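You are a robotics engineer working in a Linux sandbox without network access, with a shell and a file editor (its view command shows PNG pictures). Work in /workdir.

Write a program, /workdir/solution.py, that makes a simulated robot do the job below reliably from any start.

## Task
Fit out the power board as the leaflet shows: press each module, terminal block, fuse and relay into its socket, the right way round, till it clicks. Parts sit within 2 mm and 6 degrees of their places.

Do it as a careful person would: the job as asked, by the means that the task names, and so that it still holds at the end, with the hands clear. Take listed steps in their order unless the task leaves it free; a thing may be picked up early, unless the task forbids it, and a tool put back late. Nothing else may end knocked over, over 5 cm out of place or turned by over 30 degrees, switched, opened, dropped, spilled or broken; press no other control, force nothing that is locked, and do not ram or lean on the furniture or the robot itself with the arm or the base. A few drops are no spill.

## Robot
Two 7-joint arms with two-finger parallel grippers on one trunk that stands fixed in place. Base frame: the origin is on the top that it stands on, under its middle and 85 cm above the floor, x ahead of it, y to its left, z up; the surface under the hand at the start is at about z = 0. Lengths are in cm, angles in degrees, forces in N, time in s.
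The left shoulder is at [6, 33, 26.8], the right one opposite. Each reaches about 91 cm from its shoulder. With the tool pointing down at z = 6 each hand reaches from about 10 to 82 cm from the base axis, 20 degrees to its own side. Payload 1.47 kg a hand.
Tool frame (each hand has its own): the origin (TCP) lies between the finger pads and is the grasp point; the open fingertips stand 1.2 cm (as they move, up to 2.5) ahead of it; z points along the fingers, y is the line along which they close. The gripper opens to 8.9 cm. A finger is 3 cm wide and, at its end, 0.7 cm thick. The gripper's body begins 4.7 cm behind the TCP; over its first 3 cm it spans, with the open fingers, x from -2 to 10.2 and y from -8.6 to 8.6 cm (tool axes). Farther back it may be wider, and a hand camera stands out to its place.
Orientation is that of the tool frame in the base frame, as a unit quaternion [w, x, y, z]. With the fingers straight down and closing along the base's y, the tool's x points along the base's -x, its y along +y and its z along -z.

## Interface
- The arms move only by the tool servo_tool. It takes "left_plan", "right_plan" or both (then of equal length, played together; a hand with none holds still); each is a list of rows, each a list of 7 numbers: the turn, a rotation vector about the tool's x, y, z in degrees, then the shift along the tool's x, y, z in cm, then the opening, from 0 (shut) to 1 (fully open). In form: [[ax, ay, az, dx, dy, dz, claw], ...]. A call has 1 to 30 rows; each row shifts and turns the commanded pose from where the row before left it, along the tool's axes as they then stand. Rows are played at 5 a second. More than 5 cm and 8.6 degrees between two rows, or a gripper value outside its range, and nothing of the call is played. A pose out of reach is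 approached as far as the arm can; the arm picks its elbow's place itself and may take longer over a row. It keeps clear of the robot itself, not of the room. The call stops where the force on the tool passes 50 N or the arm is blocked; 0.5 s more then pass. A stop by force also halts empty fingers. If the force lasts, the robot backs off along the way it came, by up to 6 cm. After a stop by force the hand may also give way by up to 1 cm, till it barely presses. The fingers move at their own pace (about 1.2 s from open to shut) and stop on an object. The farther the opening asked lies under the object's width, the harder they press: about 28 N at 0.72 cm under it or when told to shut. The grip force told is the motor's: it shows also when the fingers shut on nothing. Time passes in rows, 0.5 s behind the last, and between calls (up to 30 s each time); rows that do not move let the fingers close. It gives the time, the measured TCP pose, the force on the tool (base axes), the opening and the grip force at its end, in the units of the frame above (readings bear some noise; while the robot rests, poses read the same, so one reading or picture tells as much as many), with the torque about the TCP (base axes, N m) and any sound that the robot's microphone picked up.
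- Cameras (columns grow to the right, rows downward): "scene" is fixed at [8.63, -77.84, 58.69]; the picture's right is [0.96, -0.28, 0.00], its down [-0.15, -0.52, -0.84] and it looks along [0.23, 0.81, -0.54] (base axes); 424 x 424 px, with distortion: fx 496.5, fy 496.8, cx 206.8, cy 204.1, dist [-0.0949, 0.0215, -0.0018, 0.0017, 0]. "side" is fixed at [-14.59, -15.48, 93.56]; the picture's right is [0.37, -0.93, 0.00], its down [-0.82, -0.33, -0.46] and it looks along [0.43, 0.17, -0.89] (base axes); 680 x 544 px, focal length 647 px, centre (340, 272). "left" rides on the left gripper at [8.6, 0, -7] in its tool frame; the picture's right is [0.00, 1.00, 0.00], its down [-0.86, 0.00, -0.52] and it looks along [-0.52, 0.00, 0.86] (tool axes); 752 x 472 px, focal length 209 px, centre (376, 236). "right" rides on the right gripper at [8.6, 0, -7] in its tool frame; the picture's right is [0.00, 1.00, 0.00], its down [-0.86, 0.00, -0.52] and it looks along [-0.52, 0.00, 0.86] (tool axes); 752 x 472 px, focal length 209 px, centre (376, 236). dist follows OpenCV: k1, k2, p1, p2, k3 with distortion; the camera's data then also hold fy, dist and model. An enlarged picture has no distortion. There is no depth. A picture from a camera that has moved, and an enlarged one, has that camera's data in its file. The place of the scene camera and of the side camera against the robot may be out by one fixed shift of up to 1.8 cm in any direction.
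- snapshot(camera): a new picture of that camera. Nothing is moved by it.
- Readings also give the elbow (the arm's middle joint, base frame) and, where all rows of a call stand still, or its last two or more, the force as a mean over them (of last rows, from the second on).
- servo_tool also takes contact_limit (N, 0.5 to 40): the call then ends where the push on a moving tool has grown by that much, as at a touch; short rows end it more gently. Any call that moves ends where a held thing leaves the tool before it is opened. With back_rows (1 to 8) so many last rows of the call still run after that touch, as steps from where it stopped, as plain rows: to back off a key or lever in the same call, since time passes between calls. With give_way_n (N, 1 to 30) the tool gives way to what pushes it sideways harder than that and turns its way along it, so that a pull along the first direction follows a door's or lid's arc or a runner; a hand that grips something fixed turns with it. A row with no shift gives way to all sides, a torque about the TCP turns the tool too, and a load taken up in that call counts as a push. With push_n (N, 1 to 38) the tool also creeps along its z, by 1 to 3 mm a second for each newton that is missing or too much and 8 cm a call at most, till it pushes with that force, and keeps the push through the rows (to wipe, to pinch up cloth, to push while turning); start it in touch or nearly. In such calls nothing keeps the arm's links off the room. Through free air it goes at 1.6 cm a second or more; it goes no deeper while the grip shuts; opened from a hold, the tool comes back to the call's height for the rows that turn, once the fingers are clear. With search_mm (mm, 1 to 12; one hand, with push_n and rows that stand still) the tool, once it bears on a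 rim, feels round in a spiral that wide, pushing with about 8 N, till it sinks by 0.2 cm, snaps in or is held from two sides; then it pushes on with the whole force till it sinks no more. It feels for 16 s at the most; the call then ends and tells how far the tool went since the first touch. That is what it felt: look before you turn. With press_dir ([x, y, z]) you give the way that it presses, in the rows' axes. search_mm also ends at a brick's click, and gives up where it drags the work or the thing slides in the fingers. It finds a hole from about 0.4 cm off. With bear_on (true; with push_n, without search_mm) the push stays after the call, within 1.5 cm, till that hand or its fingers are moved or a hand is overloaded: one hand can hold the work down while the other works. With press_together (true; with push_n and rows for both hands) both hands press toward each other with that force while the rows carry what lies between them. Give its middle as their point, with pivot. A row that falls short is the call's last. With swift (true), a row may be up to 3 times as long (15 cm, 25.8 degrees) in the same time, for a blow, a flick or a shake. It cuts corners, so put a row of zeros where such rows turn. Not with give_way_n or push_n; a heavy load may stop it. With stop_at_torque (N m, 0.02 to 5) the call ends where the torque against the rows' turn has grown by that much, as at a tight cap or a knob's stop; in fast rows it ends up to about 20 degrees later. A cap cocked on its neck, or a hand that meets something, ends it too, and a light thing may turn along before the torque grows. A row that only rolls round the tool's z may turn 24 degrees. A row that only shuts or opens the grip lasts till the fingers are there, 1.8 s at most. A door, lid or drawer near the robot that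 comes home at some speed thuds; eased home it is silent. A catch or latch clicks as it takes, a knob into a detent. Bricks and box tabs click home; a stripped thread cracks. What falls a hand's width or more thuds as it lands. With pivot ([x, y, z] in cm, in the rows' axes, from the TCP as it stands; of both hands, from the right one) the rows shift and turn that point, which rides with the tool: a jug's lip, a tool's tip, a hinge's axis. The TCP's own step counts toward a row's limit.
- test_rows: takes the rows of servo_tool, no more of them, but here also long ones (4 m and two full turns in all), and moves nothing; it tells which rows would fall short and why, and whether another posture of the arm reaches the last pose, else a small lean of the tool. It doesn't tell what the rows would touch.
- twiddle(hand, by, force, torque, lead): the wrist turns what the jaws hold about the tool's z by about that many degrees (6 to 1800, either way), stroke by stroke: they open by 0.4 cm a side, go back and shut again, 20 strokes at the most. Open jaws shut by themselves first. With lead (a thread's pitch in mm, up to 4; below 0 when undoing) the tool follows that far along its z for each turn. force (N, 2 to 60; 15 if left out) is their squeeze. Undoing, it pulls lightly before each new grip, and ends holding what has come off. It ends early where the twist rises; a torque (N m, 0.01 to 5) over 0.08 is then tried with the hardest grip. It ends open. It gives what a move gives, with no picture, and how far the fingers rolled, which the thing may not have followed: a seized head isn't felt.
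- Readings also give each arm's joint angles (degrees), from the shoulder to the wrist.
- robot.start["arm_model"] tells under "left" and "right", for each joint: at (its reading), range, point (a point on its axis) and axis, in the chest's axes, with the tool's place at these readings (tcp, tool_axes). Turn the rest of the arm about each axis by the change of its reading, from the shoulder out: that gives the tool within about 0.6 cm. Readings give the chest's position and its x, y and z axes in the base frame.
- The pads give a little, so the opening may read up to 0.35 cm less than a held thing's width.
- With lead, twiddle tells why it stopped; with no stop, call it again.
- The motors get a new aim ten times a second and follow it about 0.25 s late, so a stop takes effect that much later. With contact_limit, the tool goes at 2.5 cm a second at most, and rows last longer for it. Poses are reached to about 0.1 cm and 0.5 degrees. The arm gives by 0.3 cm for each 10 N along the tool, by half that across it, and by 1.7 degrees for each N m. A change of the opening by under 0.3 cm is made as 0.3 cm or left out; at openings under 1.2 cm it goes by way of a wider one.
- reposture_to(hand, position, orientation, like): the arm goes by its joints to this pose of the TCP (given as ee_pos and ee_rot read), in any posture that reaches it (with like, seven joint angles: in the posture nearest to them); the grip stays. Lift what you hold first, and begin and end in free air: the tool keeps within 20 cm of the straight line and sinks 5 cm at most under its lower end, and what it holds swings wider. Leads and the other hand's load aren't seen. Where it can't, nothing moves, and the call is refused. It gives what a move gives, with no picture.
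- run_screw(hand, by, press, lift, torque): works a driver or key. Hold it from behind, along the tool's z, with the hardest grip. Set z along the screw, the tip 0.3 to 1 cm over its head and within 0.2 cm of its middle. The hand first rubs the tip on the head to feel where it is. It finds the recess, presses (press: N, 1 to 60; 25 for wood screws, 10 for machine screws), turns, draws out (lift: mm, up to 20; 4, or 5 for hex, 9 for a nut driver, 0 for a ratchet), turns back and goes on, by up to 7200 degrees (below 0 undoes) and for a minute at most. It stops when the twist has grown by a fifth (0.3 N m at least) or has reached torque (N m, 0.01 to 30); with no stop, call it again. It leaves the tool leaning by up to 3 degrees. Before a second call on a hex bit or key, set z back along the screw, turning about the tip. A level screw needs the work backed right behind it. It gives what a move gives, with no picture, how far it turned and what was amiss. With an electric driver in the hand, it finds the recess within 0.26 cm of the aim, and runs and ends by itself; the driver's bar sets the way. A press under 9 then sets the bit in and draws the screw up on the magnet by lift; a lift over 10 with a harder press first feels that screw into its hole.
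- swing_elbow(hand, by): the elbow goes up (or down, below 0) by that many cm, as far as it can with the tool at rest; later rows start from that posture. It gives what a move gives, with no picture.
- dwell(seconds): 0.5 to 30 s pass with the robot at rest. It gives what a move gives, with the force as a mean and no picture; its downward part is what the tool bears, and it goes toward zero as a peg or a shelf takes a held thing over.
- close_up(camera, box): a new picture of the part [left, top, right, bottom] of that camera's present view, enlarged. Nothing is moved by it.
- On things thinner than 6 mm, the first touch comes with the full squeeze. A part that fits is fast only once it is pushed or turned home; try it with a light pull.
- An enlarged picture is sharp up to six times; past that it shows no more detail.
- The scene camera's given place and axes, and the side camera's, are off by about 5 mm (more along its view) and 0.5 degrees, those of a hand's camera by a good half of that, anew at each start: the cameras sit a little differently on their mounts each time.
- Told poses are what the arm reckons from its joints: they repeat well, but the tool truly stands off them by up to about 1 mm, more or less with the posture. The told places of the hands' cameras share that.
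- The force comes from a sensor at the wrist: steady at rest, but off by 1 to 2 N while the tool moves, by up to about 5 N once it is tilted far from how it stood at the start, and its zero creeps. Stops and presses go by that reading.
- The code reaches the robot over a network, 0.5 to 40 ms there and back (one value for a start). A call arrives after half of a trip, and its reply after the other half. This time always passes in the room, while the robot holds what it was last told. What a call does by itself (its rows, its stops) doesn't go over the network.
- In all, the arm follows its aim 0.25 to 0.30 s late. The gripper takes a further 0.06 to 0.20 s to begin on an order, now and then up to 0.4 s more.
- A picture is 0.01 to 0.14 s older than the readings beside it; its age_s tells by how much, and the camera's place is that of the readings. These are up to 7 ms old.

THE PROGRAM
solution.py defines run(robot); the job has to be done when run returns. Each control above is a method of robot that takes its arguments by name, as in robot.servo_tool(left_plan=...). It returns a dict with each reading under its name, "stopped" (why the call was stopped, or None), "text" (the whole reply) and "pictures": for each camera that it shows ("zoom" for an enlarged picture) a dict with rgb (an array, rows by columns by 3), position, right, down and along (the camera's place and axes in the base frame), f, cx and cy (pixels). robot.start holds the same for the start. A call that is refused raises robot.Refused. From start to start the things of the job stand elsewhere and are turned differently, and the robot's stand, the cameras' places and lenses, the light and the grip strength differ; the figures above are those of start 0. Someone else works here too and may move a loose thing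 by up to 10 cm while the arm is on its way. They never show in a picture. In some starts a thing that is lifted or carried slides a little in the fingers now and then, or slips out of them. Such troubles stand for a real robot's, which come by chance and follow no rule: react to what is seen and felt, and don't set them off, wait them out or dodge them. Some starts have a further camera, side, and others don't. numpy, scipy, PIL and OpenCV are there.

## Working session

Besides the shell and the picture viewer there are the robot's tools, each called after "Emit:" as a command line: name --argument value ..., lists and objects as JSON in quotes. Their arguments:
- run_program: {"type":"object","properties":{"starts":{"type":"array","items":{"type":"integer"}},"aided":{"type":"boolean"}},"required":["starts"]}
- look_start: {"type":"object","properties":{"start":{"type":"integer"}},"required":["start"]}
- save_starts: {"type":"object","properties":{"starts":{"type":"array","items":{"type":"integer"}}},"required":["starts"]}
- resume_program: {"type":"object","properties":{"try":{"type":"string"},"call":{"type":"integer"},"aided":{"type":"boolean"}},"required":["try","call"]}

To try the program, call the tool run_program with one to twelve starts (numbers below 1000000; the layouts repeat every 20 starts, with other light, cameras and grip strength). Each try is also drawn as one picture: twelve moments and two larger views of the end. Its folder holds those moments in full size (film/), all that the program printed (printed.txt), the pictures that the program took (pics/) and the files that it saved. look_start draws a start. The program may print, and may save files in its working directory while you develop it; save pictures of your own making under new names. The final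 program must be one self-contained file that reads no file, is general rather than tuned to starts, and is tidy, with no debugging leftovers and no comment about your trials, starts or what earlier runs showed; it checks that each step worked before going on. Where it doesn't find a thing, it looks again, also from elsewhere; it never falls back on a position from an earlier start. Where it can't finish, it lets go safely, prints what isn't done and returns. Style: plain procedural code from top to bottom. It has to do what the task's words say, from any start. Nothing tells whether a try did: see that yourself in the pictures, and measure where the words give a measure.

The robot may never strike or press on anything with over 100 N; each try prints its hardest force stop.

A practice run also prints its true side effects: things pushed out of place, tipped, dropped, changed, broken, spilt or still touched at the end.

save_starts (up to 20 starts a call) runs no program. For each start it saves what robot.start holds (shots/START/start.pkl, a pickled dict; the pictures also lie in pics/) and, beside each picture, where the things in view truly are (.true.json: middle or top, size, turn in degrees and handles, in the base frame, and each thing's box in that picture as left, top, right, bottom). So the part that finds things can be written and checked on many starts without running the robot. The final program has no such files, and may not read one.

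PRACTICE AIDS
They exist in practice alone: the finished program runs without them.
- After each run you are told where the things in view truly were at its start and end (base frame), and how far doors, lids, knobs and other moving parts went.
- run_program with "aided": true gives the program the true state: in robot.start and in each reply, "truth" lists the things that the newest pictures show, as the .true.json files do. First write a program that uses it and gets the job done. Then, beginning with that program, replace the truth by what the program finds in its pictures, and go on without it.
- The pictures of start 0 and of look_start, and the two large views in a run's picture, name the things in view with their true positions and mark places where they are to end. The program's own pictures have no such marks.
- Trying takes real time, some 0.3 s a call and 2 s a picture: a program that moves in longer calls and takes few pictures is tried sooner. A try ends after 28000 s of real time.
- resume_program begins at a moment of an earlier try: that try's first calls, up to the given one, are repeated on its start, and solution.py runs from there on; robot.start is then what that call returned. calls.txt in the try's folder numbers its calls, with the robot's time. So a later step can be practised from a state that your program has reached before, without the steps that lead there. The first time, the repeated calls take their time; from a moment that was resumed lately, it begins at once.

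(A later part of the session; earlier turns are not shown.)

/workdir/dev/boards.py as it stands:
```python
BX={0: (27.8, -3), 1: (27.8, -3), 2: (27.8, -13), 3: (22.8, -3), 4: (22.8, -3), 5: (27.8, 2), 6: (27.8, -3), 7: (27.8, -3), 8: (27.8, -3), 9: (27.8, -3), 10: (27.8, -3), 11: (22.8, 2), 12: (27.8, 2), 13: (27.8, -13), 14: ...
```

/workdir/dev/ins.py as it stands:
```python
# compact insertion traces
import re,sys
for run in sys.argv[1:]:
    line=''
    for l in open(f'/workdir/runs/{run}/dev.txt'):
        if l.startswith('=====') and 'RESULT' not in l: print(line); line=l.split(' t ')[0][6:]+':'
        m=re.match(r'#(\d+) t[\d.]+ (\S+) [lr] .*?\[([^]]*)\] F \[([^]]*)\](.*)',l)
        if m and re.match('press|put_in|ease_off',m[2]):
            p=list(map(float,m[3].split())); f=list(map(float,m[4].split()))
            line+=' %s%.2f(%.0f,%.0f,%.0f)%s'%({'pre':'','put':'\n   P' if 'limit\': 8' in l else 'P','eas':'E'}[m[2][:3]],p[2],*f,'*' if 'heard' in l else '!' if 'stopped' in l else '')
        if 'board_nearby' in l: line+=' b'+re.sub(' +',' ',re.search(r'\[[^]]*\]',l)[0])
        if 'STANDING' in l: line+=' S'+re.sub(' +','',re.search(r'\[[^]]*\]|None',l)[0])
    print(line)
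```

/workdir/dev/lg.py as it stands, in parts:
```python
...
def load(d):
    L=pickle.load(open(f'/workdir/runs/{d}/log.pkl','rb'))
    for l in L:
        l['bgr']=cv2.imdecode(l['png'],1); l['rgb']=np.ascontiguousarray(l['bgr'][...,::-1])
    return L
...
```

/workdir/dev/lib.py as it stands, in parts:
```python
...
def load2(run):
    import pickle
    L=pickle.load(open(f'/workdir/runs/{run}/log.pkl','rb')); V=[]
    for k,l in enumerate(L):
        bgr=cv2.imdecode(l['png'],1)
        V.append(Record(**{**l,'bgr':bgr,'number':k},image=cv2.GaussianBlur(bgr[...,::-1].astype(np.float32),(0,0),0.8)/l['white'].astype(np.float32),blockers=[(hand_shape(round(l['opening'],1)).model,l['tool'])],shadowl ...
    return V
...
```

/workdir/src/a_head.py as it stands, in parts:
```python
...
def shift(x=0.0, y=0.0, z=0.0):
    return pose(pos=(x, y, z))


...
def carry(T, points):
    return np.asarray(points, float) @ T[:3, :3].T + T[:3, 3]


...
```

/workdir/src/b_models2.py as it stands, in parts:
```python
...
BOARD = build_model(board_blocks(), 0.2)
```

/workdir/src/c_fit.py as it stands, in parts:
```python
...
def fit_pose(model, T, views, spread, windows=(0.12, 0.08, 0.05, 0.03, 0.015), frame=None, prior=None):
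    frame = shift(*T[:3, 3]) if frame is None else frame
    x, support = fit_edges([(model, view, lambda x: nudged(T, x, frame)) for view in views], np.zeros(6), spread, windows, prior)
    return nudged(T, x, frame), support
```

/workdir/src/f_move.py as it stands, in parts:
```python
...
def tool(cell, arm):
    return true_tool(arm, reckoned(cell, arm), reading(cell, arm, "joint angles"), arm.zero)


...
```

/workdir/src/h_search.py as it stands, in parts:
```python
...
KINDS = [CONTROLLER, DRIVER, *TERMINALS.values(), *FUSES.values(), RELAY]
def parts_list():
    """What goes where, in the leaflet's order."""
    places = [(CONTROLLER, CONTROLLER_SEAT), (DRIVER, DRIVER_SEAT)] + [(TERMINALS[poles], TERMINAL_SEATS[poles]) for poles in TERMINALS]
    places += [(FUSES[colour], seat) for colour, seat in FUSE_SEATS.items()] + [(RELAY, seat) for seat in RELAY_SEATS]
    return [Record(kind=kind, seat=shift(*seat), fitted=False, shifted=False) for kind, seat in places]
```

```bash
cd /workdir && cat src/l_fit.py src/m_run.py dev/devlog.py dev/devrun.py
```

```text
# ---------------------------------------------------------------- putting a part in

HARDEST_PRESS = 32
CLICKS = ("snap", "click")


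def fitted_covers(cell, board):
    return [(part.kind.model, board @ part.seat) for part in cell.parts if part.fitted]


def board_nearby(cell, arm, part):
    """The board's pose as this arm has it in its present posture; the board has a little play in its brackets."""
    view = look(cell, arm, carry(cell.board, part.seat[:3, 3]), 6.5)
    view.blockers += fitted_covers(cell, cell.board) + [(part.kind.model, held(cell, arm) if arm.load else cell.board @ part.seat)]
    board, support = fit_pose(BOARD, cell.board, [view], (0.1, 0.1, 0.05, 0.05, 0.05, 0.3), (0.25, 0.15, 0.1, 0.06, 0.03), cell.board @ part.seat)
    return board if support > 0.25 else cell.board


def check_way_round(cell, arm, view):
    """A last look at which way round the part is, now that its top shows from close by."""
    kind, T = arm.load.kind, view.tool @ arm.load.in_hand
    lens = evidence_about(view, carry(T, kind.middle))
    if not kind.either_way and exact_score(kind, lens, T @ turn(z=180))[0] > exact_score(kind, lens, T)[0] + 0.4:
        arm.load.in_hand = arm.load.in_hand @ turn(z=180)


def press(cell, arm, force, unloaded, lowest):
    """Pushes down step by step up to a force, giving way to the sides, till it clicks or the tool is at the height lowest."""
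    for _ in range(20):
        felt = reading(cell, arm, "wrist_force") - unloaded
        if felt[2] > force or tool(cell, arm)[2, 3] < lowest:
            return False
        move(cell, arm, shift(*np.clip(0.02 * felt[:2], -0.12, 0.12), -np.clip(0.035 * (force - felt[2]), 0.06, 0.15)) @ aim(cell, arm))
        if any(sound in cell.now["text"].partition("heard:")[2] for sound in CLICKS):
            return True
    return False


def ease_off(cell, arm):
    glide(cell, arm, tool(cell, arm))


def put_in(cell, arm, part):
    """Lines the held part up over its socket, presses it in and lets go. Returns whether it clicked."""
    kind, load = part.kind, arm.load
    check_way_round(cell, arm, check_hold(cell, arm))
    seats = seats_of(cell, part)
    if not visit(cell, arm, [shift(z=6.5) @ seat @ inverse(load.in_hand) for seat in seats]):
        cell.failed += [(arm, seat @ inverse(load.in_hand)) for seat in seats]
        raise Setback(f"the {arm.name} arm finds no way to the {kind.name}'s socket")
    on_board_as = inverse(cell.board) @ min(seats, key=lambda seat: apart(seat, held(cell, arm))[1])
    check_hold(cell, arm)
    for aside, trial_force in ((0, 14), (0, 14), (0.13, 14), (-0.13, 14), (0, HARDEST_PRESS)):
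        move(cell, arm, shift(z=kind.pins + 1.2) @ cell.board @ on_board_as @ inverse(load.in_hand), 1.5, contact_limit=8)
        check_hold(cell, arm)
        seat = board_nearby(cell, arm, part) @ on_board_as
        home = seat @ inverse(load.in_hand) @ shift(x=aside)
        move(cell, arm, shift(z=kind.pins + 0.3) @ home, 0.5, contact_limit=4)
        unloaded = reading(cell, arm, "wrist_force")
        glide(cell, arm, shift(z=0.2) @ home, 0.1, contact_limit=3)
        clicked = press(cell, arm, trial_force, unloaded, home[2, 3] - 0.3)
        entered = clicked or tool(cell, arm)[2, 3] - home[2, 3] < kind.pins - 0.1
        if entered:
            clicked = clicked or press(cell, arm, HARDEST_PRESS, unloaded, home[2, 3] - 0.3)
        ease_off(cell, arm)
        if entered:
            open_and_leave(cell, arm, 3)
            return clicked
    raise Setback(f"the {kind.name} does not enter its socket")


def standing_in_socket(cell, arm, part):
    """Looks at the socket. Returns the part's pose there against its seat, or None if it is not seen to stand in it."""
    settle(cell)
    board, kind = board_nearby(cell, arm, part), part.kind
    view = view_of(cell, arm, kind, board @ part.seat, [(BOARD, board)] + fitted_covers(cell, board))
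    fits = [track(cell, kind, [view], board @ part.seat @ shift(z=height), [(0.02, 0.02, 0.15, 2, 2, 1)], board[:3, :3])
            for height in (0, 0.7 * kind.pins)]
    lens = evidence_about(view, carry(board @ part.seat, kind.middle))
    T, merit = max(fits, key=lambda fit: exact_score(kind, lens, fit[0])[0])
    return inverse(board @ part.seat) @ T if merit > 0.15 else None


def press_from_above(cell, arm, part):
    """Presses a part that stands in its socket home with the shut fingertips. Returns whether it clicked."""
    kind, seat = part.kind, cell.board @ part.seat
    move(cell, arm, shift(z=4) @ aim(cell, arm))
    set_fingers(cell, arm, 0)
    solids = np.concatenate([fixed_solids(cell), placed(seat, kind.solids)])
    homes = [seat @ shift(z=kind.top + fingertip(0)) @ turn(z=yaw) @ DOWN for yaw in range(0, 360, 90)]
    homes = [T for T in homes if gaps(moved(T, hand_shape(0.0).tips), solids).min() > -0.05 and cost_at(cell, arm, T, 0, solids)[0] < np.inf]
    if not visit(cell, arm, [shift(z=6.5) @ T for T in homes]):
        raise Setback(f"the {arm.name} hand finds no way to press on the {kind.name}")
    settle(cell)
    home = board_nearby(cell, arm, part) @ inverse(cell.board) @ min(homes, key=lambda T: apart(T, tool(cell, arm))[1])
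    move(cell, arm, shift(z=kind.pins + 0.5) @ home, 1.0, contact_limit=4)
    unloaded = reading(cell, arm, "wrist_force")
    glide(cell, arm, home, 0.1, contact_limit=3)
    clicked = press(cell, arm, HARDEST_PRESS, unloaded, home[2, 3] - 0.3)
    move(cell, arm, shift(z=3) @ tool(cell, arm), 1.0)
    set_fingers(cell, arm, 3.5)
    return clicked


def see_home(cell, arm, part, clicked):
    """Makes sure that the part is home, and presses it once more if it did not click."""
    standing = standing_in_socket(cell, arm, part)
    if standing is not None and not clicked:
        clicked = press_from_above(cell, arm, part)
        standing = standing_in_socket(cell, arm, part)
    part.fitted = clicked or (standing is not None and standing[2, 3] < 0.12)
    move(cell, arm, shift(z=4.5) @ aim(cell, arm))
    if not part.fitted:
        raise Setback(f"the {part.kind.name} did not go home")


# ---------------------------------------------------------------- the job

ATTEMPTS = 10


def back_off(cell, arm):
    """Brings a hand clear of the other hand and of the bench. What will not come along is let go."""
    if arm.load and reading(cell, arm, "opening") < arm.asked + 0.12:
        arm.load = None
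    if arm.load and arm.other.load:
        release(cell, arm)
    if not arm.load and arm.opening < 1.3:
        set_fingers(cell, arm, 1.3)
    T = tool(cell, arm)
    if apart(T, tool(cell, arm.other))[0] < 10 and not arm.load and T[2, 3] > 7:
        glide(cell, arm, T @ shift(z=-7), 1.5, contact_limit=12)
    elif T[2, 3] < 11.5 and glide(cell, arm, shift(z=12 - T[2, 3]) @ T, 1.5, contact_limit=12):
        if arm.load:
            release(cell, arm)
        glide(cell, arm, backed_off(tool(cell, arm)), 1.5, contact_limit=12)


def recover(cell):
    """Leaves both hands empty and clear after a setback. What one of them still holds is put down in the open."""
    for last in (False, False, True):
        for arm in sorted(cell.arms, key=lambda arm: arm.load is not None):
            back_off(cell, arm)
        holder = next((arm for arm in cell.arms if arm.load), None)
        if holder is None:
            return
        try:
            return set_down_here(cell, holder) if last else put_down(cell, holder)
        except Exception as setback:
            print(setback)


def survey(cell):
    """Finds the board and takes a first look at the parts to both sides of it."""
    find_board(cell)
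    calibrate(cell)
    for side in (1, -1):
        scan(cell, cell.board[1, 3] + 20 * side, 0)


def fit_once(cell, part, thing):
    """Fits the part, or else moves it to where it is easier to get at."""
    plan = plan_direct(cell, part, thing) or plan_handover(cell, part, thing, 0.1 if part.shifted else 0.2)
    if plan is None:
        part.shifted = True
        lift = plan_any_grip(cell, thing)
        if lift:
            pick_up(cell, thing, lift)
            put_down(cell, lift.arm)
            return
        stroke = plan_push(cell, thing)
        if stroke is None:
            raise Setback(f"neither hand can get at the {part.kind.name}")
        push(cell, thing, stroke)
        return
    arm = plan.arm
    pick_up(cell, thing, plan)
    if plan.taking:
        hand_over(cell, arm, plan)
        arm = arm.other
    see_home(cell, arm, part, put_in(cell, arm, part))


def fit(cell, part):
    """Finds and fits one part, starting afresh after each setback."""
    seen = [middle_of(thing)[1] for thing in cell.loose if thing.kind is part.kind]
    part.last_seen, cell.failed = np.mean(seen or cell.board[1, 3]), []
    for _ in range(ATTEMPTS):
        try:
            thing = find(cell, part) or find(cell, part)
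            if thing is None:
                print(f"The {part.kind.name} is not to be found.")
                return
            fit_once(cell, part, thing)
        except Exception as setback:
            print(f"Setback with the {part.kind.name}: {setback}")
            recover(cell)
        if part.fitted:
            return


def run(robot):
    cell = set_up(robot)
    for _ in range(3):
        try:
            survey(cell)
            break
        except Exception as setback:
            print(f"Setback while looking over the bench: {setback}")
            cell.board = None
            recover(cell)
    for part in cell.parts * 2:
        if cell.board is not None and not part.fitted:
            fit(cell, part)
    for arm in cell.arms:
        try:
            park(cell, arm)
        except Setback as setback:
            print(setback)
    missing = [part.kind.name for part in cell.parts if not part.fitted]
    print("Not done: " + ", ".join(missing) if missing else "All parts are in their sockets.")
import pickle,time,sys
np.set_printoptions(precision=2,suppress=True,linewidth=200)
LOG=[]; TAG=['']; DEV=open('dev.txt','w'); CELL=[None]
def note(*a): print(*a,file=DEV,flush=True)
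def who(n=2,depth=3):
    out=[];f=sys._getframe(n)
    while f and len(out)<depth:
        if f.f_code.co_name not in('call','glide','move','look','_look','bench_view','view_of','wrapped','<genexpr>','<lambda>'): out.append(f.f_code.co_name)
        f=f.f_back
    return '<'.join(out)
class Spy:
    def __init__(s,real): s.real=real; s.start=real.start; s.Refused=real.Refused; s.n=0; s.last=None
    def __getattr__(s,name):
        def call(**k):
            s.n+=1
            try: r=getattr(s.real,name)(**k)
            except s.real.Refused as e: note('#',s.n,who(),name,'REFUSED',str(e)[:200],k.get('like')); raise
            s.last=r
            if name in('servo_tool','reposture_to'):
                h=k.get('hand') or ('left' if 'left_plan' in k else 'right'); opts={a:b for a,b in k.items() if 'plan' not in a and a not in('hand','position','orientation','like')}
                extra=' | '.join(l for l in r['text'].split('\n') if not l.startswith(('t:','left_','right_','chest')) and l.strip() and 'joints allow' not in l and 'stops so far' not in l)
                note(f"#{s.n} t{r['t']:.1f} {who()} {h[0]}",opts or '',np.array(r[h+'_ee_pos']),*(('q',np.round(r[h+'_joint angles']).astype(int)) if name[0]=='r' else ('F',np.array(r[h+'_wrist_force']),'w',r[h+'_opening'],'g',r[h+'_gripper_force'])),extra[:400],'STOP '+r['stopped'] if r['stopped'] and r['stopped'] not in extra else '')
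            return r
        return call
_set_up=set_up
def set_up(robot):
    CELL[0]=_set_up(Spy(robot)); return CELL[0]
_look=look
def look(cell,arm,target,half):
    v=_look(cell,arm,target,half); r=cell.robot.last; p=r['pictures']['zoom']
    v.number=len(LOG)
    LOG.append(dict(tag=TAG[0],caller=who(1),call=cell.robot.n,hand=arm.name,t=cell.now['t'],png=cv2.imencode('.png',p['rgb'][...,::-1])[1],tool=v.tool,eye=v.eye,f=v.f,centre=v.centre,white=arm.white.copy(),opening=arm.opening,target=np.array(target),
        truth=r.get('truth'),mount=arm.mount.copy(),zero=arm.zero.copy(),board=cell.board,other=(tool(cell,arm.other),arm.other.opening,reading(cell,arm.other,'joint angles')),joints=reading(cell,arm,'joint angles'),fits=[],load=arm.load and (arm.load.kind.name,arm.load.in_hand.copy())))
    return v
_track=track
def track(cell,kind,views,T,spread,axes=np.eye(3)):
    R,s=_track(cell,kind,views,T,spread,axes); A=views[-1].tool[:3,:3]
    note('   track',who(1,2),'v',[v.number for v in views],'sup %.2f'%s,'d(tool)',(carry(R,kind.middle)-carry(T,kind.middle))@A,turn_vector(R[:3,:3]@T[:3,:3].T)@A)
    for v in views: LOG[v.number]['fits'].append((kind.name,R,T))
    return R,s
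_pose_in=pose_in
def pose_in(cell,kind,views,target,radius):
    r=_pose_in(cell,kind,views,target,radius)
    if len(views)>1 or r.score>3: note('   pose_in',kind.name,[v.number for v in views],middle_of(r),'tilt %.0f score %.1f merit %.2f lead %.1f'%(np.degrees(np.arccos(r.pose[2,2])),r.score,r.merit,r.lead))
    for v in views: LOG[v.number]['fits'].append((kind.name,r.pose,None))
    return r
def save_log(): pickle.dump(LOG,open('log.pkl','wb'))
def gs(g): return f"ax{abs(g.pose[:3,1]).argmax()} w{g.width:.2f}/{g.opening:.1f} f{g.firmness:.2f} tip {carry(g.pose,(0,0,fingertip(g.width)))} z {g.pose[:3,2]}"

_recover=recover
def recover(cell):
    e=sys.exc_info()[1]
    if e is not None and not isinstance(e,_Setback): note('EXC',traceback.format_exc()); print(traceback.format_exc()[-600:])
    _recover(cell)
import traceback
def _wrap(name,after):
    f=globals()[name]
    def wrapped(*a,**k):
        t=time.process_time(); r=f(*a,**k); after(r,time.process_time()-t,*a,**k); return r
    globals()[name]=wrapped
def _plan(label):
    def after(r,dt,cell,*a):
        if r is None: note('PLAN',label,'none','%.1fs'%dt)
        elif hasattr(r,'grip'): note('PLAN',label,r.arm.name,gs(r.grip),'cost %.1f'%r.cost,'%.1fs'%dt,*(('\n     taking',gs(r.taking),'meet',r.meeting.pose[:3,3],'%.1f'%r.meeting.cost) if r.taking else ()))
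        else: note('PLAN',label,r.arm.name,r.start[:3,3],r.way,'%.1fs'%dt)
    return after
for _n in('plan_direct','plan_handover','plan_any_grip','plan_push'): _wrap(_n,_plan(_n))
_wrap('standing_in_socket',lambda r,dt,*a: note('   STANDING',None if r is None else (r[:3,3],turn_vector(r[:3,:3]))))
_wrap('board_nearby',lambda r,dt,cell,arm,part: note('   board_nearby v',len(LOG)-1,carry(r,part.seat[:3,3])-carry(cell.board,part.seat[:3,3]),turn_vector(r[:3,:3]@cell.board[:3,:3].T)))
_wrap('calibrate',lambda r,dt,cell: note('BOARD',cell.board[:3,3],turn_vector(cell.board[:3,:3])))
_wrap('find_route',lambda r,dt,cell,arm,*a: (r is None or len(r)>1 or dt>1) and note('   route',arm.name,r and len(r),'%.1fs'%dt))
_fit=fit
def fit(cell,part):
    TAG[0]=part.kind.name; note('=====',part.kind.name,'t',cell.now['t'],'call',cell.robot.n); r=_fit(cell,part); note('===== RESULT',part.kind.name,part.fitted); save_log(); return r
_Setback=Setback
class Setback(_Setback):
    def __init__(s,m): super().__init__(m); note('SETBACK',who(1),m)
_run=run
def run(robot):
    try: _run(robot)
    except Exception: note(traceback.format_exc()); print(traceback.format_exc()[-1200:])
    finally: save_log(); print('t',CELL[0].now['t'],'calls',CELL[0].robot.n)
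```

```bash
cd /workdir && cat dev/lib.py | head -60; cat dev/vw.py; cat dev/t_spots.py; cat dev/t_truth.py; cat dv.sh; ls runs | tail -12
```

```text
import sys,glob
for _f in sorted(glob.glob('/workdir/src/[a-y]_*.py')): exec(compile(open(_f).read(),_f,'exec'))
np.set_printoptions(precision=3,suppress=True,linewidth=200)
def mkview(l,C=None,M=None):
    if C is None: C,M=l['position'],np.array([l['right'],l['down'],l['along']])
    M=Rotation.from_matrix(M).as_matrix()
    return Record(image=cv2.GaussianBlur(l['rgb'].astype(np.float32),(0,0),0.8),eye=pose(M.T,C),f=l['f'],centre=np.array([l['cx'],l['cy']])-0.5,blockers=[])
def draw(view,items,gamma=0.7,r=1,up=1):
    im=np.ascontiguousarray((255*(np.clip(view.image,0,255)/255)**gamma).astype(np.uint8)[...,::-1])
    if up!=1: im=cv2.resize(im,None,fx=up,fy=up,interpolation=cv2.INTER_CUBIC)
    for model,T in items:
        for p in outline(model,T,view).pixel: cv2.circle(im,tuple((((p+.5)*up-.5)*16).round().astype(int)),16*r,(255,0,255) ,-1,cv2.LINE_AA,4)
    return im
def crop(im,view,X,r,size=None,up=1):
    p,d=project(view,np.array([X],float));r=int(r*view.f/d[0]*up)
    M=np.float32([[1,0,r-p[0,0]*up],[0,1,r-p[0,1]*up]]);o=cv2.warpAffine(im,M,(2*r,2*r))
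    return cv2.resize(o,(size,size),interpolation=cv2.INTER_AREA) if size else o
def load2(run):
    import pickle
    L=pickle.load(open(f'/workdir/runs/{run}/log.pkl','rb')); V=[]
    for k,l in enumerate(L):
        bgr=cv2.imdecode(l['png'],1)
        V.append(Record(**{**l,'bgr':bgr,'number':k},image=cv2.GaussianBlur(bgr[...,::-1].astype(np.float32),(0,0),0.8)/l['white'].astype(np.float32),blockers=[(hand_shape(round(l['opening'],1)).model,l['tool'])],shadowless=False))
    return V
def show(v,g=.65): return np.ascontiguousarray((255*(v.bgr/255.)**g).astype(np.uint8))
def wires(im,v,solids,col=(0,255,0)):
    for r in solids:
        T=pose(r[:9].reshape(3,3),r[9:12]); h=r[12:15]+r[15]
        c=np.array(list(itertools.product(*zip(-h,h))),float)
        for i in range(8):
            for j in (1,2,4):
                if not i&j:
                    p,d=project(v,carry(T,np.linspace(c[i],c[i|j],30)))
                    for k in range(29):
                        if min(d[k],d[k+1])>2 and abs(p[k:k+2]).max()<5000: cv2.line(im,tuple(p[k].round().astype(int)),tuple(p[k+1].round().astype(int)),col,1,cv2.LINE_AA)
def load3(run):
    """old logs, recalibrated with the joint-zero model"""
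    import pickle,os
    V=load2(run)
    if not hasattr(V[0],'bias'): return V
    cell=set_up(Record(start=pickle.load(open('/workdir/shots/0/start.pkl','rb')))); cell.board=V[-1].board
    for v in V: v.tool=shift(*v.bias)@v.tool
    f=f'/tmp/cal_{run}.pkl'
    if not os.path.exists(f):
        g=globals(); keep=g['board_sightings']
        g['board_sightings']=lambda cell,arm:[(v,fit_pose(BOARD,cell.board,[v],(1,1,1,2,2,2),(.8,.6,.5,.4,.3,.2,.12,.06,.03))[0]) for v in [v for v in V if v.tag=='calib' and v.hand==arm.name][1:]]
        calibrate(cell); g['board_sightings']=keep
        pickle.dump((cell.board,{a.name:(a.mount,a.zero) for a in cell.arms}),open(f,'wb'))
    B,S=pickle.load(open(f,'rb'))
    for v in V:
        arm=cell.arms[v.hand=='left']; v.tool=true_tool(arm,v.tool,v.joints,S[v.hand][1]); v.eye=v.tool@S[v.hand][0]; v.board=B; v.blockers=[(v.blockers[0][0],v.tool)]
    return V
# usage: vw.py run view... ; overlays of the last fit
import sys; exec(open('/workdir/dev/lib.py').read()); sys.path.insert(0,'/workdir/dev'); from mont import mont
V=load2(sys.argv[1]); K={k.name:k for k in KINDS}; ims=[]
for a in sys.argv[2:]:
    v=V[int(a.rstrip('rp'))]; im=show(v)
    if not a.endswith('r'):
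        for name,T,T0 in v.fits[-1:]:
            for p in outline(K[name].model,T0 if a.endswith('p') else T,v).pixel: cv2.circle(im,tuple((p*16).round().astype(int)),16,(255,0,255),-1,cv2.LINE_AA,4)
    cv2.putText(im,a+' '+v.caller[:40],(5,20),0,0.6,(0,255,255),2); ims.append(im)
mont(ims,2 if len(ims)<5 else 3,scale=0.85 if len(ims)<5 else 0.62)
from t_plan import *
for k in (21,22,23,25,27,28):
    cell=mkcell(k)
    for n in (9,4):
        cell.loose=cell.loose[-n:]
        t=time.time(); S=free_spots(cell,np.array([20.,12,10])); print(k,n,cell.board[:2,3].round(0),len(S),'%.1fs'%(time.time()-t),[tuple((s-cell.board[:3,3]).round(0)) for s in S[:30:5]])
# true in-hand middle vs estimate, for each check_hold view (aided runs)
import sys; exec(open('/workdir/dev/lib.py').read())
import pickle
K={k.name:k for k in KINDS}
for run in sys.argv[1:]:
  L=pickle.load(open(f'/workdir/runs/{run}/log.pkl','rb')); last=None
  for n,l in enumerate(L):
    if 'check_hold' not in l['caller'] or not l['fits'] or not l['truth']: continue
    name,R,T0=l['fits'][0]; th=l['truth']; th=th['things'] if isinstance(th,dict) else th
    c=[np.array(t['centre']) for t in th if t['name']==name]
    if not c: print(n,name,'not listed'); continue
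    m=carry(R,K[name].middle); c=min(c,key=lambda c:np.linalg.norm(c-m)); A=l['tool'][:3,:3]
    e=(c-m)@A; p=(c-carry(T0,K[name].middle))@A
    if max(abs(e).max(),abs(p).max())>0.14: print(run[-7:],n,name,l['caller'][11:25],'true-est',e.round(2),'true-prior',p.round(2),'g',(-A[2]).round(2))
#!/bin/bash
# usage: dv.sh run from-regex to-regex
awk "/$2/,/$3/" runs/$1/dev.txt | sed -E "s/(left|right) joints allow a turn about the tool's z of: \[[^]]*\]( \| )?//g; s/<run<<module>//; s/<run//; s/the force on the tool changed by as much as was asked.*/TOUCH/; s/\{'contact_limit': ([0-9.]+)\}/cl\1/; s/ +/ /g" | cut -c1-${4:-220}
013_start8
014_start12
014_start8
015_start8
016_start8
017_start8
018_start41
018_start42
018_start43
018_start44
018_start45
018_start47
```

```bash
cd /workdir && python3 -c "
import json
d=json.load(open('shots/0/pics/000_scene.true.json'))
for t in (d if isinstance(d,list) else d.get('things',d)): print(str(t)[:260])
" | head -30; cat dev/fcases.py; cat dev/t_f1.py
```

```text
{'name': 'plug-in relay', 'centre': [30.0, 19.3, 2.7], 'size': [2.8, 2.8, 3.6], 'yaw': 167.0, 'tilt': 0, 'foot_top_z': [0.9, 4.5], 'box': [172, 161, 185, 180]}
{'name': 'plug-in relay', 'centre': [31.4, 11.4, 2.7], 'size': [2.8, 2.8, 3.6], 'yaw': 0.0, 'tilt': 0, 'foot_top_z': [0.9, 4.5], 'box': [186, 176, 202, 197]}
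{'name': 'red blade fuse', 'centre': [17.0, 11.9, 0.9], 'size': [1.9, 0.5, 1.9], 'yaw': -111.0, 'tilt': 180, 'foot_top_z': [0.0, 1.9], 'box': [126, 197, 130, 209]}
{'name': 'blue blade fuse', 'centre': [19.7, 10.1, 1.1], 'size': [1.9, 0.5, 1.9], 'yaw': 24.0, 'tilt': 87, 'foot_top_z': [0.8, 1.4], 'box': [136, 201, 148, 208]}
{'name': 'yellow blade fuse', 'centre': [24.4, 18.0, 1.6], 'size': [1.9, 0.5, 1.9], 'yaw': -95.0, 'tilt': 45, 'foot_top_z': [0.7, 2.6], 'box': [152, 176, 160, 185]}
{'name': 'small terminal block', 'centre': [19.9, -31.7, 1.0], 'size': [1.1, 1.5, 2.0], 'yaw': -151.0, 'tilt': 0, 'foot_top_z': [0.0, 2.0], 'box': [189, 347, 201, 364]}
{'name': 'large terminal block', 'centre': [21.3, -15.8, 1.9], 'size': [2.2, 1.5, 2.0], 'yaw': 164.0, 'tilt': 0, 'foot_top_z': [0.9, 2.9], 'box': [171, 273, 184, 286]}
{'name': 'driver module', 'centre': [33.2, -33.7, 1.0], 'size': [1.6, 2.4, 2.0], 'yaw': -137.0, 'tilt': 0, 'foot_top_z': [0.0, 2.0], 'box': [276, 339, 295, 356]}
{'name': 'controller module', 'centre': [33.5, -19.8, 1.6], 'size': [1.8, 4.2, 1.4], 'yaw': 83.0, 'tilt': 0, 'foot_top_z': [0.9, 2.3], 'box': [241, 277, 268, 290]}
{'name': 'relays drawer', 'centre': [66.9, 20.8, 30.7], 'handles': [[59.1, 20.8, 32.4]], 'moves': 'slides', 'axis': [-1.0, 0.0, 0.0], 'now': 0.0, 'shut_open': [0.0, 11.8], 'box': [302, 29, 315, 46]}
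{'name': 'boards drawer', 'centre': [66.8, 17.9, 35.0], 'handles': [[59.1, 17.9, 37.0]], 'moves': 'slides', 'axis': [-1.0, 0.0, 0.0], 'now': 0.0, 'shut_open': [0.0, 11.8], 'box': [316, 4, 333, 31]}
{'name': 'fifth-lowest-row far-left drawer', 'centre': [66.9, 20.8, 26.2], 'handles': [[59.1, 20.8, 27.9]], 'moves': 'slides', 'axis': [-1.0, 0.0, 0.0], 'now': 0.0, 'shut_open': [0.0, 11.8], 'box': [302, 42, 314, 66]}
{'name': 'terminals drawer', 'centre': [66.9, 14.9, 30.7], 'handles': [[59.1, 14.9, 32.4]], 'moves': 'slides', 'axis': [-1.0, 0.0, 0.0], 'now': 0.0, 'shut_open': [0.0, 11.8], 'box': [311, 28, 330, 53]}
{'name': 'micro servo', 'centre': [65.8, 20.8, 21.1], 'size': [3.2, 2.6, 1.2], 'yaw': -98.0, 'tilt': 0, 'foot_top_z': [20.5, 21.7]}
{'name': 'fifth-lowest-row second-from-left drawer', 'centre': [66.9, 14.9, 26.2], 'handles': [[59.1, 14.9, 27.9]], 'moves': 'slides', 'axis': [-1.0, 0.0, 0.0], 'now': 0.0, 'shut_open': [0.0, 11.8], 'box': [309, 50, 328, 75]}
{'name': 'fourth-lowest-row far-left drawer', 'centre': [66.9, 20.8, 21.7], 'handles': [[59.1, 20.8, 23.4]], 'moves': 'slides', 'axis': [-1.0, 0.0, 0.0], 'now': 0.0, 'shut_open': [0.0, 11.8], 'box': [299, 63, 311, 81]}
from lib import *
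import pickle,time,sys,json
from multiprocessing import Pool
from boards import BX
START=pickle.load(open('/workdir/shots/0/start.pkl','rb'))
def things(k):
    T={}
    for f in glob.glob(f'/workdir/shots/{k}/pics/*.true.json'):
        for t in json.load(open(f))['things']: T[(t['name'],tuple(t['centre']))]=t
    return list(T.values())
def flat(cell,kind,xy,yaw):
    R=turn(z=yaw+90)@turn(y=87); T=shift(*np.r_[xy,0]-carry(R,kind.middle))@R
    c=carry(T,kind.corners); return shift(z=ground(cell,np.array([[*xy,0.]]))[0]-c[:,2].min())@T
def mk(k,colour,flip):
    cell=set_up(Record(start=START)); cell.board=shift(*BX[k],2.08); cell.bench=bench_solids(cell.board); me=None
    order=list(FUSES)
    for p in cell.parts: p.fitted=p.kind is not RELAY and not any(p.kind is FUSES[c] for c in order[order.index(colour):])
    for t in things(k):
        c=np.array(t['centre'])
        if t['name']=='plug-in relay': cell.loose.append(Record(kind=RELAY,pose=shift(*c-RELAY.middle)@turn(z=t['yaw']),score=12))
        for col in order[order.index(colour):]:
            if t['name']==col+' blade fuse':
                K=FUSES[col]; P=shift(*c-K.middle) if c[2]==2.2 else flat(cell,K,c[:2],t['yaw']+180*flip)
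                cell.loose.append(Record(kind=K,pose=P,score=9))
                if col==colour: me=cell.loose[-1] if c[2] in(.2,1.1) else None
    return cell,me,next(p for p in cell.parts if p.kind is FUSES[colour])
def gs(g): return f"ax{abs(g.pose[:3,1]).argmax()} f{g.firmness:.2f}"
CASES=[(k,c,f) for k in range(20) for c in FUSES for f in (0,1)]
from fcases import *
def ps(g,me):
    T=me.pose@g.grip.pose
    return 'P%.2f/a%.0f/l%.0f/k%.0f'%(g.grip.firmness,np.degrees(np.arccos(min(1,abs(g.grip.pose[:3,1]).max()))),np.degrees(np.arccos(min(1,-T[2,2]))),awkwardness(g.arm,g.posture[None])[0])
def job(a):
    cell,me,part=mk(*a)
    if me is None: return None
    g=plan_pinch(cell,me)
    return ps(g,me) if g else '----'
if __name__=='__main__':
    K=FUSES['red']; print(K.rests_on)
    R=dict(zip(CASES,Pool(2).map(job,CASES)))
    for k in range(20): print(k,BX[k],' | '.join(f"{c[:3]} {R[k,c,0]} {R[k,c,1]}" for c in FUSES if R[k,c,0]))
```

```bash
cd /workdir && python3 -c "
import json,glob
N={}
for f in glob.glob('shots/0/pics/*.true.json'):
  for t in json.load(open(f))['things']:
    if 'drawer' not in t['name']: N[t['name']]=t
for t in N.values(): print(str({k:v for k,v in t.items() if k!='box'})[:200])
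" | tail -22; python3 dev/ins.py 018_start43 | cut -c1-200 | head -40
```

```text
{'name': 'plug-in relay', 'centre': [31.4, 11.4, 2.7], 'size': [2.8, 2.8, 3.6], 'yaw': 0.0, 'tilt': 0, 'foot_top_z': [0.9, 4.5]}
{'name': 'red blade fuse', 'centre': [17.0, 11.9, 0.9], 'size': [1.9, 0.5, 1.9], 'yaw': -111.0, 'tilt': 180, 'foot_top_z': [0.0, 1.9]}
{'name': 'blue blade fuse', 'centre': [19.7, 10.1, 1.1], 'size': [1.9, 0.5, 1.9], 'yaw': 24.0, 'tilt': 87, 'foot_top_z': [0.8, 1.4]}
{'name': 'yellow blade fuse', 'centre': [24.4, 18.0, 1.6], 'size': [1.9, 0.5, 1.9], 'yaw': -95.0, 'tilt': 45, 'foot_top_z': [0.7, 2.6]}
{'name': 'small terminal block', 'centre': [19.9, -31.7, 1.0], 'size': [1.1, 1.5, 2.0], 'yaw': -151.0, 'tilt': 0, 'foot_top_z': [0.0, 2.0]}
{'name': 'large terminal block', 'centre': [21.3, -15.8, 1.9], 'size': [2.2, 1.5, 2.0], 'yaw': 164.0, 'tilt': 0, 'foot_top_z': [0.9, 2.9]}
{'name': 'driver module', 'centre': [33.2, -33.7, 1.0], 'size': [1.6, 2.4, 2.0], 'yaw': -137.0, 'tilt': 0, 'foot_top_z': [0.0, 2.0]}
{'name': 'controller module', 'centre': [33.5, -19.8, 1.6], 'size': [1.8, 4.2, 1.4], 'yaw': 83.0, 'tilt': 0, 'foot_top_z': [0.9, 2.3]}
{'name': 'micro servo', 'centre': [65.8, 20.8, 21.1], 'size': [3.2, 2.6, 1.2], 'yaw': -98.0, 'tilt': 0, 'foot_top_z': [20.5, 21.7]}

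controller module: 
   P7.15(0,0,1) b[-0.03 0.02 0.04] P6.30(0,-1,0) P5.96(0,-0,2)! 5.96(0,1,3) 5.87(1,-0,4) 5.85(-0,-0,6) 5.81(-1,1,10) 5.72(-1,2,11) 5.69(-0,2,12) 5.64(-1,3,14) 5.63(0,2,13) 5.63(-0,0,13) 5.61(-1,1,15) 
driver module: 
   P8.12(0,0,-0) b[-0.01 -0.02 -0.01] P7.16(0,0,-0) P6.69(0,-0,1)! 6.69(1,1,2) 6.62(-0,-0,5) 6.60(-0,-1,8) 6.58(0,-1,10) 6.40(-0,-2,12) 6.40(0,-1,12) 6.36(0,-1,13) 6.35(-0,-2,14) 6.07(1,-0,10)* E6.07(
large terminal block: 
   P6.92(0,-1,0) b[-0. -0. 0.03] P6.04(0,-1,1) P5.72(0,-1,1)! 5.72(-0,0,4) 5.71(-1,3,8) 5.30(0,-1,1) 5.18(0,-1,1) 5.14(0,-0,3) 5.11(0,1,8) 5.11(0,2,10) 5.10(-2,3,15) 5.10(-0,2,14) 5.09(1,2,15) 5.00(-1
small terminal block: 
   P8.06(0,-0,0) b[ 0.08 -0.06 -0.03] P7.12(0,-0,0) P6.34(0,-0,0)! 6.33(0,-1,2) 6.32(-1,-0,6) 6.31(-1,-1,9) 6.30(-0,-5,14) 6.30(-1,-2,13) 6.30(-1,-3,15) 6.21(-0,-2,16)* E6.22(1,0,1) b[ 0.08 -0.05 -0.0
red blade fuse: 
   P7.99(0,-1,1) b[0.09 0.06 0.02] P7.11(0,-1,1) P6.95(-0,-1,2)! 6.94(-2,-1,3) 6.91(-1,1,6) 6.90(-1,2,11) 6.90(-1,3,14) 6.87(-2,2,14) 6.87(-2,2,14) 6.78(-0,2,14) 6.77(-0,0,13) 6.60(-0,0,13) 6.58(-0,0,
blue blade fuse:
yellow blade fuse:
plug-in relay: 
   P8.65(1,-0,0) b[ 0.07 -0.03 -0.02] P7.73(0,0,-0) P7.20(2,0,0)! 7.17(3,-2,2) 7.07(2,-1,4) 7.02(0,-2,6) 6.93(1,-2,8) 6.82(-1,-2,10) 6.80(-0,-1,10) 6.75(-1,-2,13) 6.75(-1,-2,13) 6.72(0,-1,14) 6.71(-1,
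plug-in relay: 
   P8.53(1,-0,0) b[ 0.05 -0.02 -0.03] P7.65(0,-0,0) P7.11(-0,-1,2)! 7.10(-2,0,3) 7.02(-1,-1,5) 6.96(-2,-2,7) 6.87(-1,-2,9) 6.79(-0,-1,9) 6.76(-1,-1,10) 6.70(-1,-2,13) 6.67(-1,-2,14) 6.67(-1,-2,14) 6.6
blue blade fuse:
yellow blade fuse:
```

```bash
cd /workdir && mkdir -p bak && cp -r src bak/src_1500 && cat > dev/t_bs.py <<'E'
# support of board_nearby views, and of board_in on scan views
import sys; exec(open('/workdir/dev/lib.py').read())
import re
for run in sys.argv[1:]:
    V=load2(run); parts=parts_list(); out=[]
    res=re.findall(r'===== RESULT (.*) (True|False)',open(f'/workdir/runs/{run}/dev.txt').read())
    K={k.name:k for k in KINDS}
    for v in V:
        if v.caller.startswith('board_nearby'):
            seat=min(parts,key=lambda p:np.linalg.norm(carry(v.board,p.seat[:3,3])-v.target)); n=parts.index(seat)
            v.blockers+=[(p.kind.model,v.board@p.seat) for p in parts[:n]]+[(seat.kind.model,v.tool@v.load[1] if v.load else v.board@seat.seat)]
            b,s=fit_pose(BOARD,v.board,[v],(0.1,0.1,0.05,0.05,0.05,0.3),(0.25,0.15,0.1,0.06,0.03),v.board@seat.seat)
            b,s2=fit_pose(BOARD,shift(1.2,-0.8)@v.board,[v],(0.1,0.1,0.05,0.05,0.05,0.3),(0.25,0.15,0.1,0.06,0.03),v.board@seat.seat)
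            out.append('%.2f/%.2f'%(s,s2))
    print(run,' '.join(out))
E
export OMP_NUM_THREADS=1 OPENBLAS_NUM_THREADS=1; python3 dev/t_bs.py 018_start41 018_start42 018_start43 018_start44 018_start45 018_start47 014_start12
```

```text
Traceback (most recent call last):
  File "/workdir/dev/t_bs.py", line 10, in <module>
    seat=min(parts,key=lambda p:np.linalg.norm(carry(v.board,p.seat[:3,3])-v.target)); n=parts.index(seat)
                                                                                         ~~~~~~~~~~~^^^^^^
ValueError: The truth value of an array with more than one element is ambiguous. Use a.any() or a.all()
```

```bash
cd /workdir && sed -i 's/n=parts.index(seat)/n=[p is seat for p in parts].index(True)/' dev/t_bs.py; export OMP_NUM_THREADS=1 OPENBLAS_NUM_THREADS=1; python3 dev/t_bs.py 018_start41 018_start42 018_start43 018_start44 018_start45 018_start47 014_start12
```

```text
018_start41 0.69/0.05 0.69/0.05 0.77/0.06 0.81/0.04 0.73/0.06 0.78/0.05 0.61/0.06 0.60/0.04 0.57/0.02 0.58/0.04 0.70/0.04 0.73/0.03 0.47/0.04 0.48/0.03 0.44/0.03 0.42/0.03 0.44/0.05
018_start42 0.64/0.03 0.64/0.03 0.74/0.05 0.72/0.04 0.70/0.05 0.70/0.03 0.78/0.09 0.73/0.07 0.55/0.03 0.61/0.03 0.62/0.03 0.62/0.03 0.57/0.05 0.50/0.03 0.58/0.06 0.59/0.05
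018_start43 0.71/0.05 0.70/0.05 0.79/0.07 0.84/0.06 0.74/0.04 0.80/0.05 0.66/0.06 0.70/0.08 0.68/0.04 0.68/0.06 0.78/0.12 0.78/0.13 0.52/0.04 0.54/0.05
018_start44 0.75/0.06 0.72/0.04 0.65/0.06 0.73/0.05 0.69/0.05 0.68/0.11 0.80/0.07 0.79/0.06 0.60/0.09 0.63/0.08 0.71/0.11 0.75/0.09 0.75/0.04 0.76/0.04 0.50/0.05 0.46/0.04 0.73/0.06 0.73/0.06
018_start45 0.69/0.06 0.70/0.04 0.60/0.03 0.57/0.03 0.58/0.06 0.56/0.06 0.67/0.12 0.71/0.08 0.62/0.06 0.64/0.06 0.68/0.04 0.66/0.05 0.63/0.04 0.65/0.07 0.62/0.05 0.63/0.05 0.79/0.08 0.79/0.10 0.45/0.06 0.48/0.05
018_start47 0.70/0.05 0.71/0.03 0.52/0.07 0.55/0.06 0.56/0.03 0.55/0.03 0.72/0.05 0.74/0.05 0.79/0.06 0.82/0.05 0.73/0.06 0.72/0.06 0.50/0.05 0.53/0.07 0.65/0.04 0.70/0.03 0.43/0.02 0.45/0.02 0.42/0.05 0.68/0.06 0.68/0.06 0.68/0.06 0.69/0.06 0.69/0.05
014_start12 0.78/0.07 0.78/0.07 0.85/0.07 0.86/0.05 0.76/0.08 0.75/0.06 0.83/0.10 0.86/0.09 0.66/0.05 0.71/0.03 0.80/0.08 0.82/0.07 0.75/0.05 0.79/0.06 0.78/0.11 0.80/0.14 0.67/0.06 0.68/0.06
```

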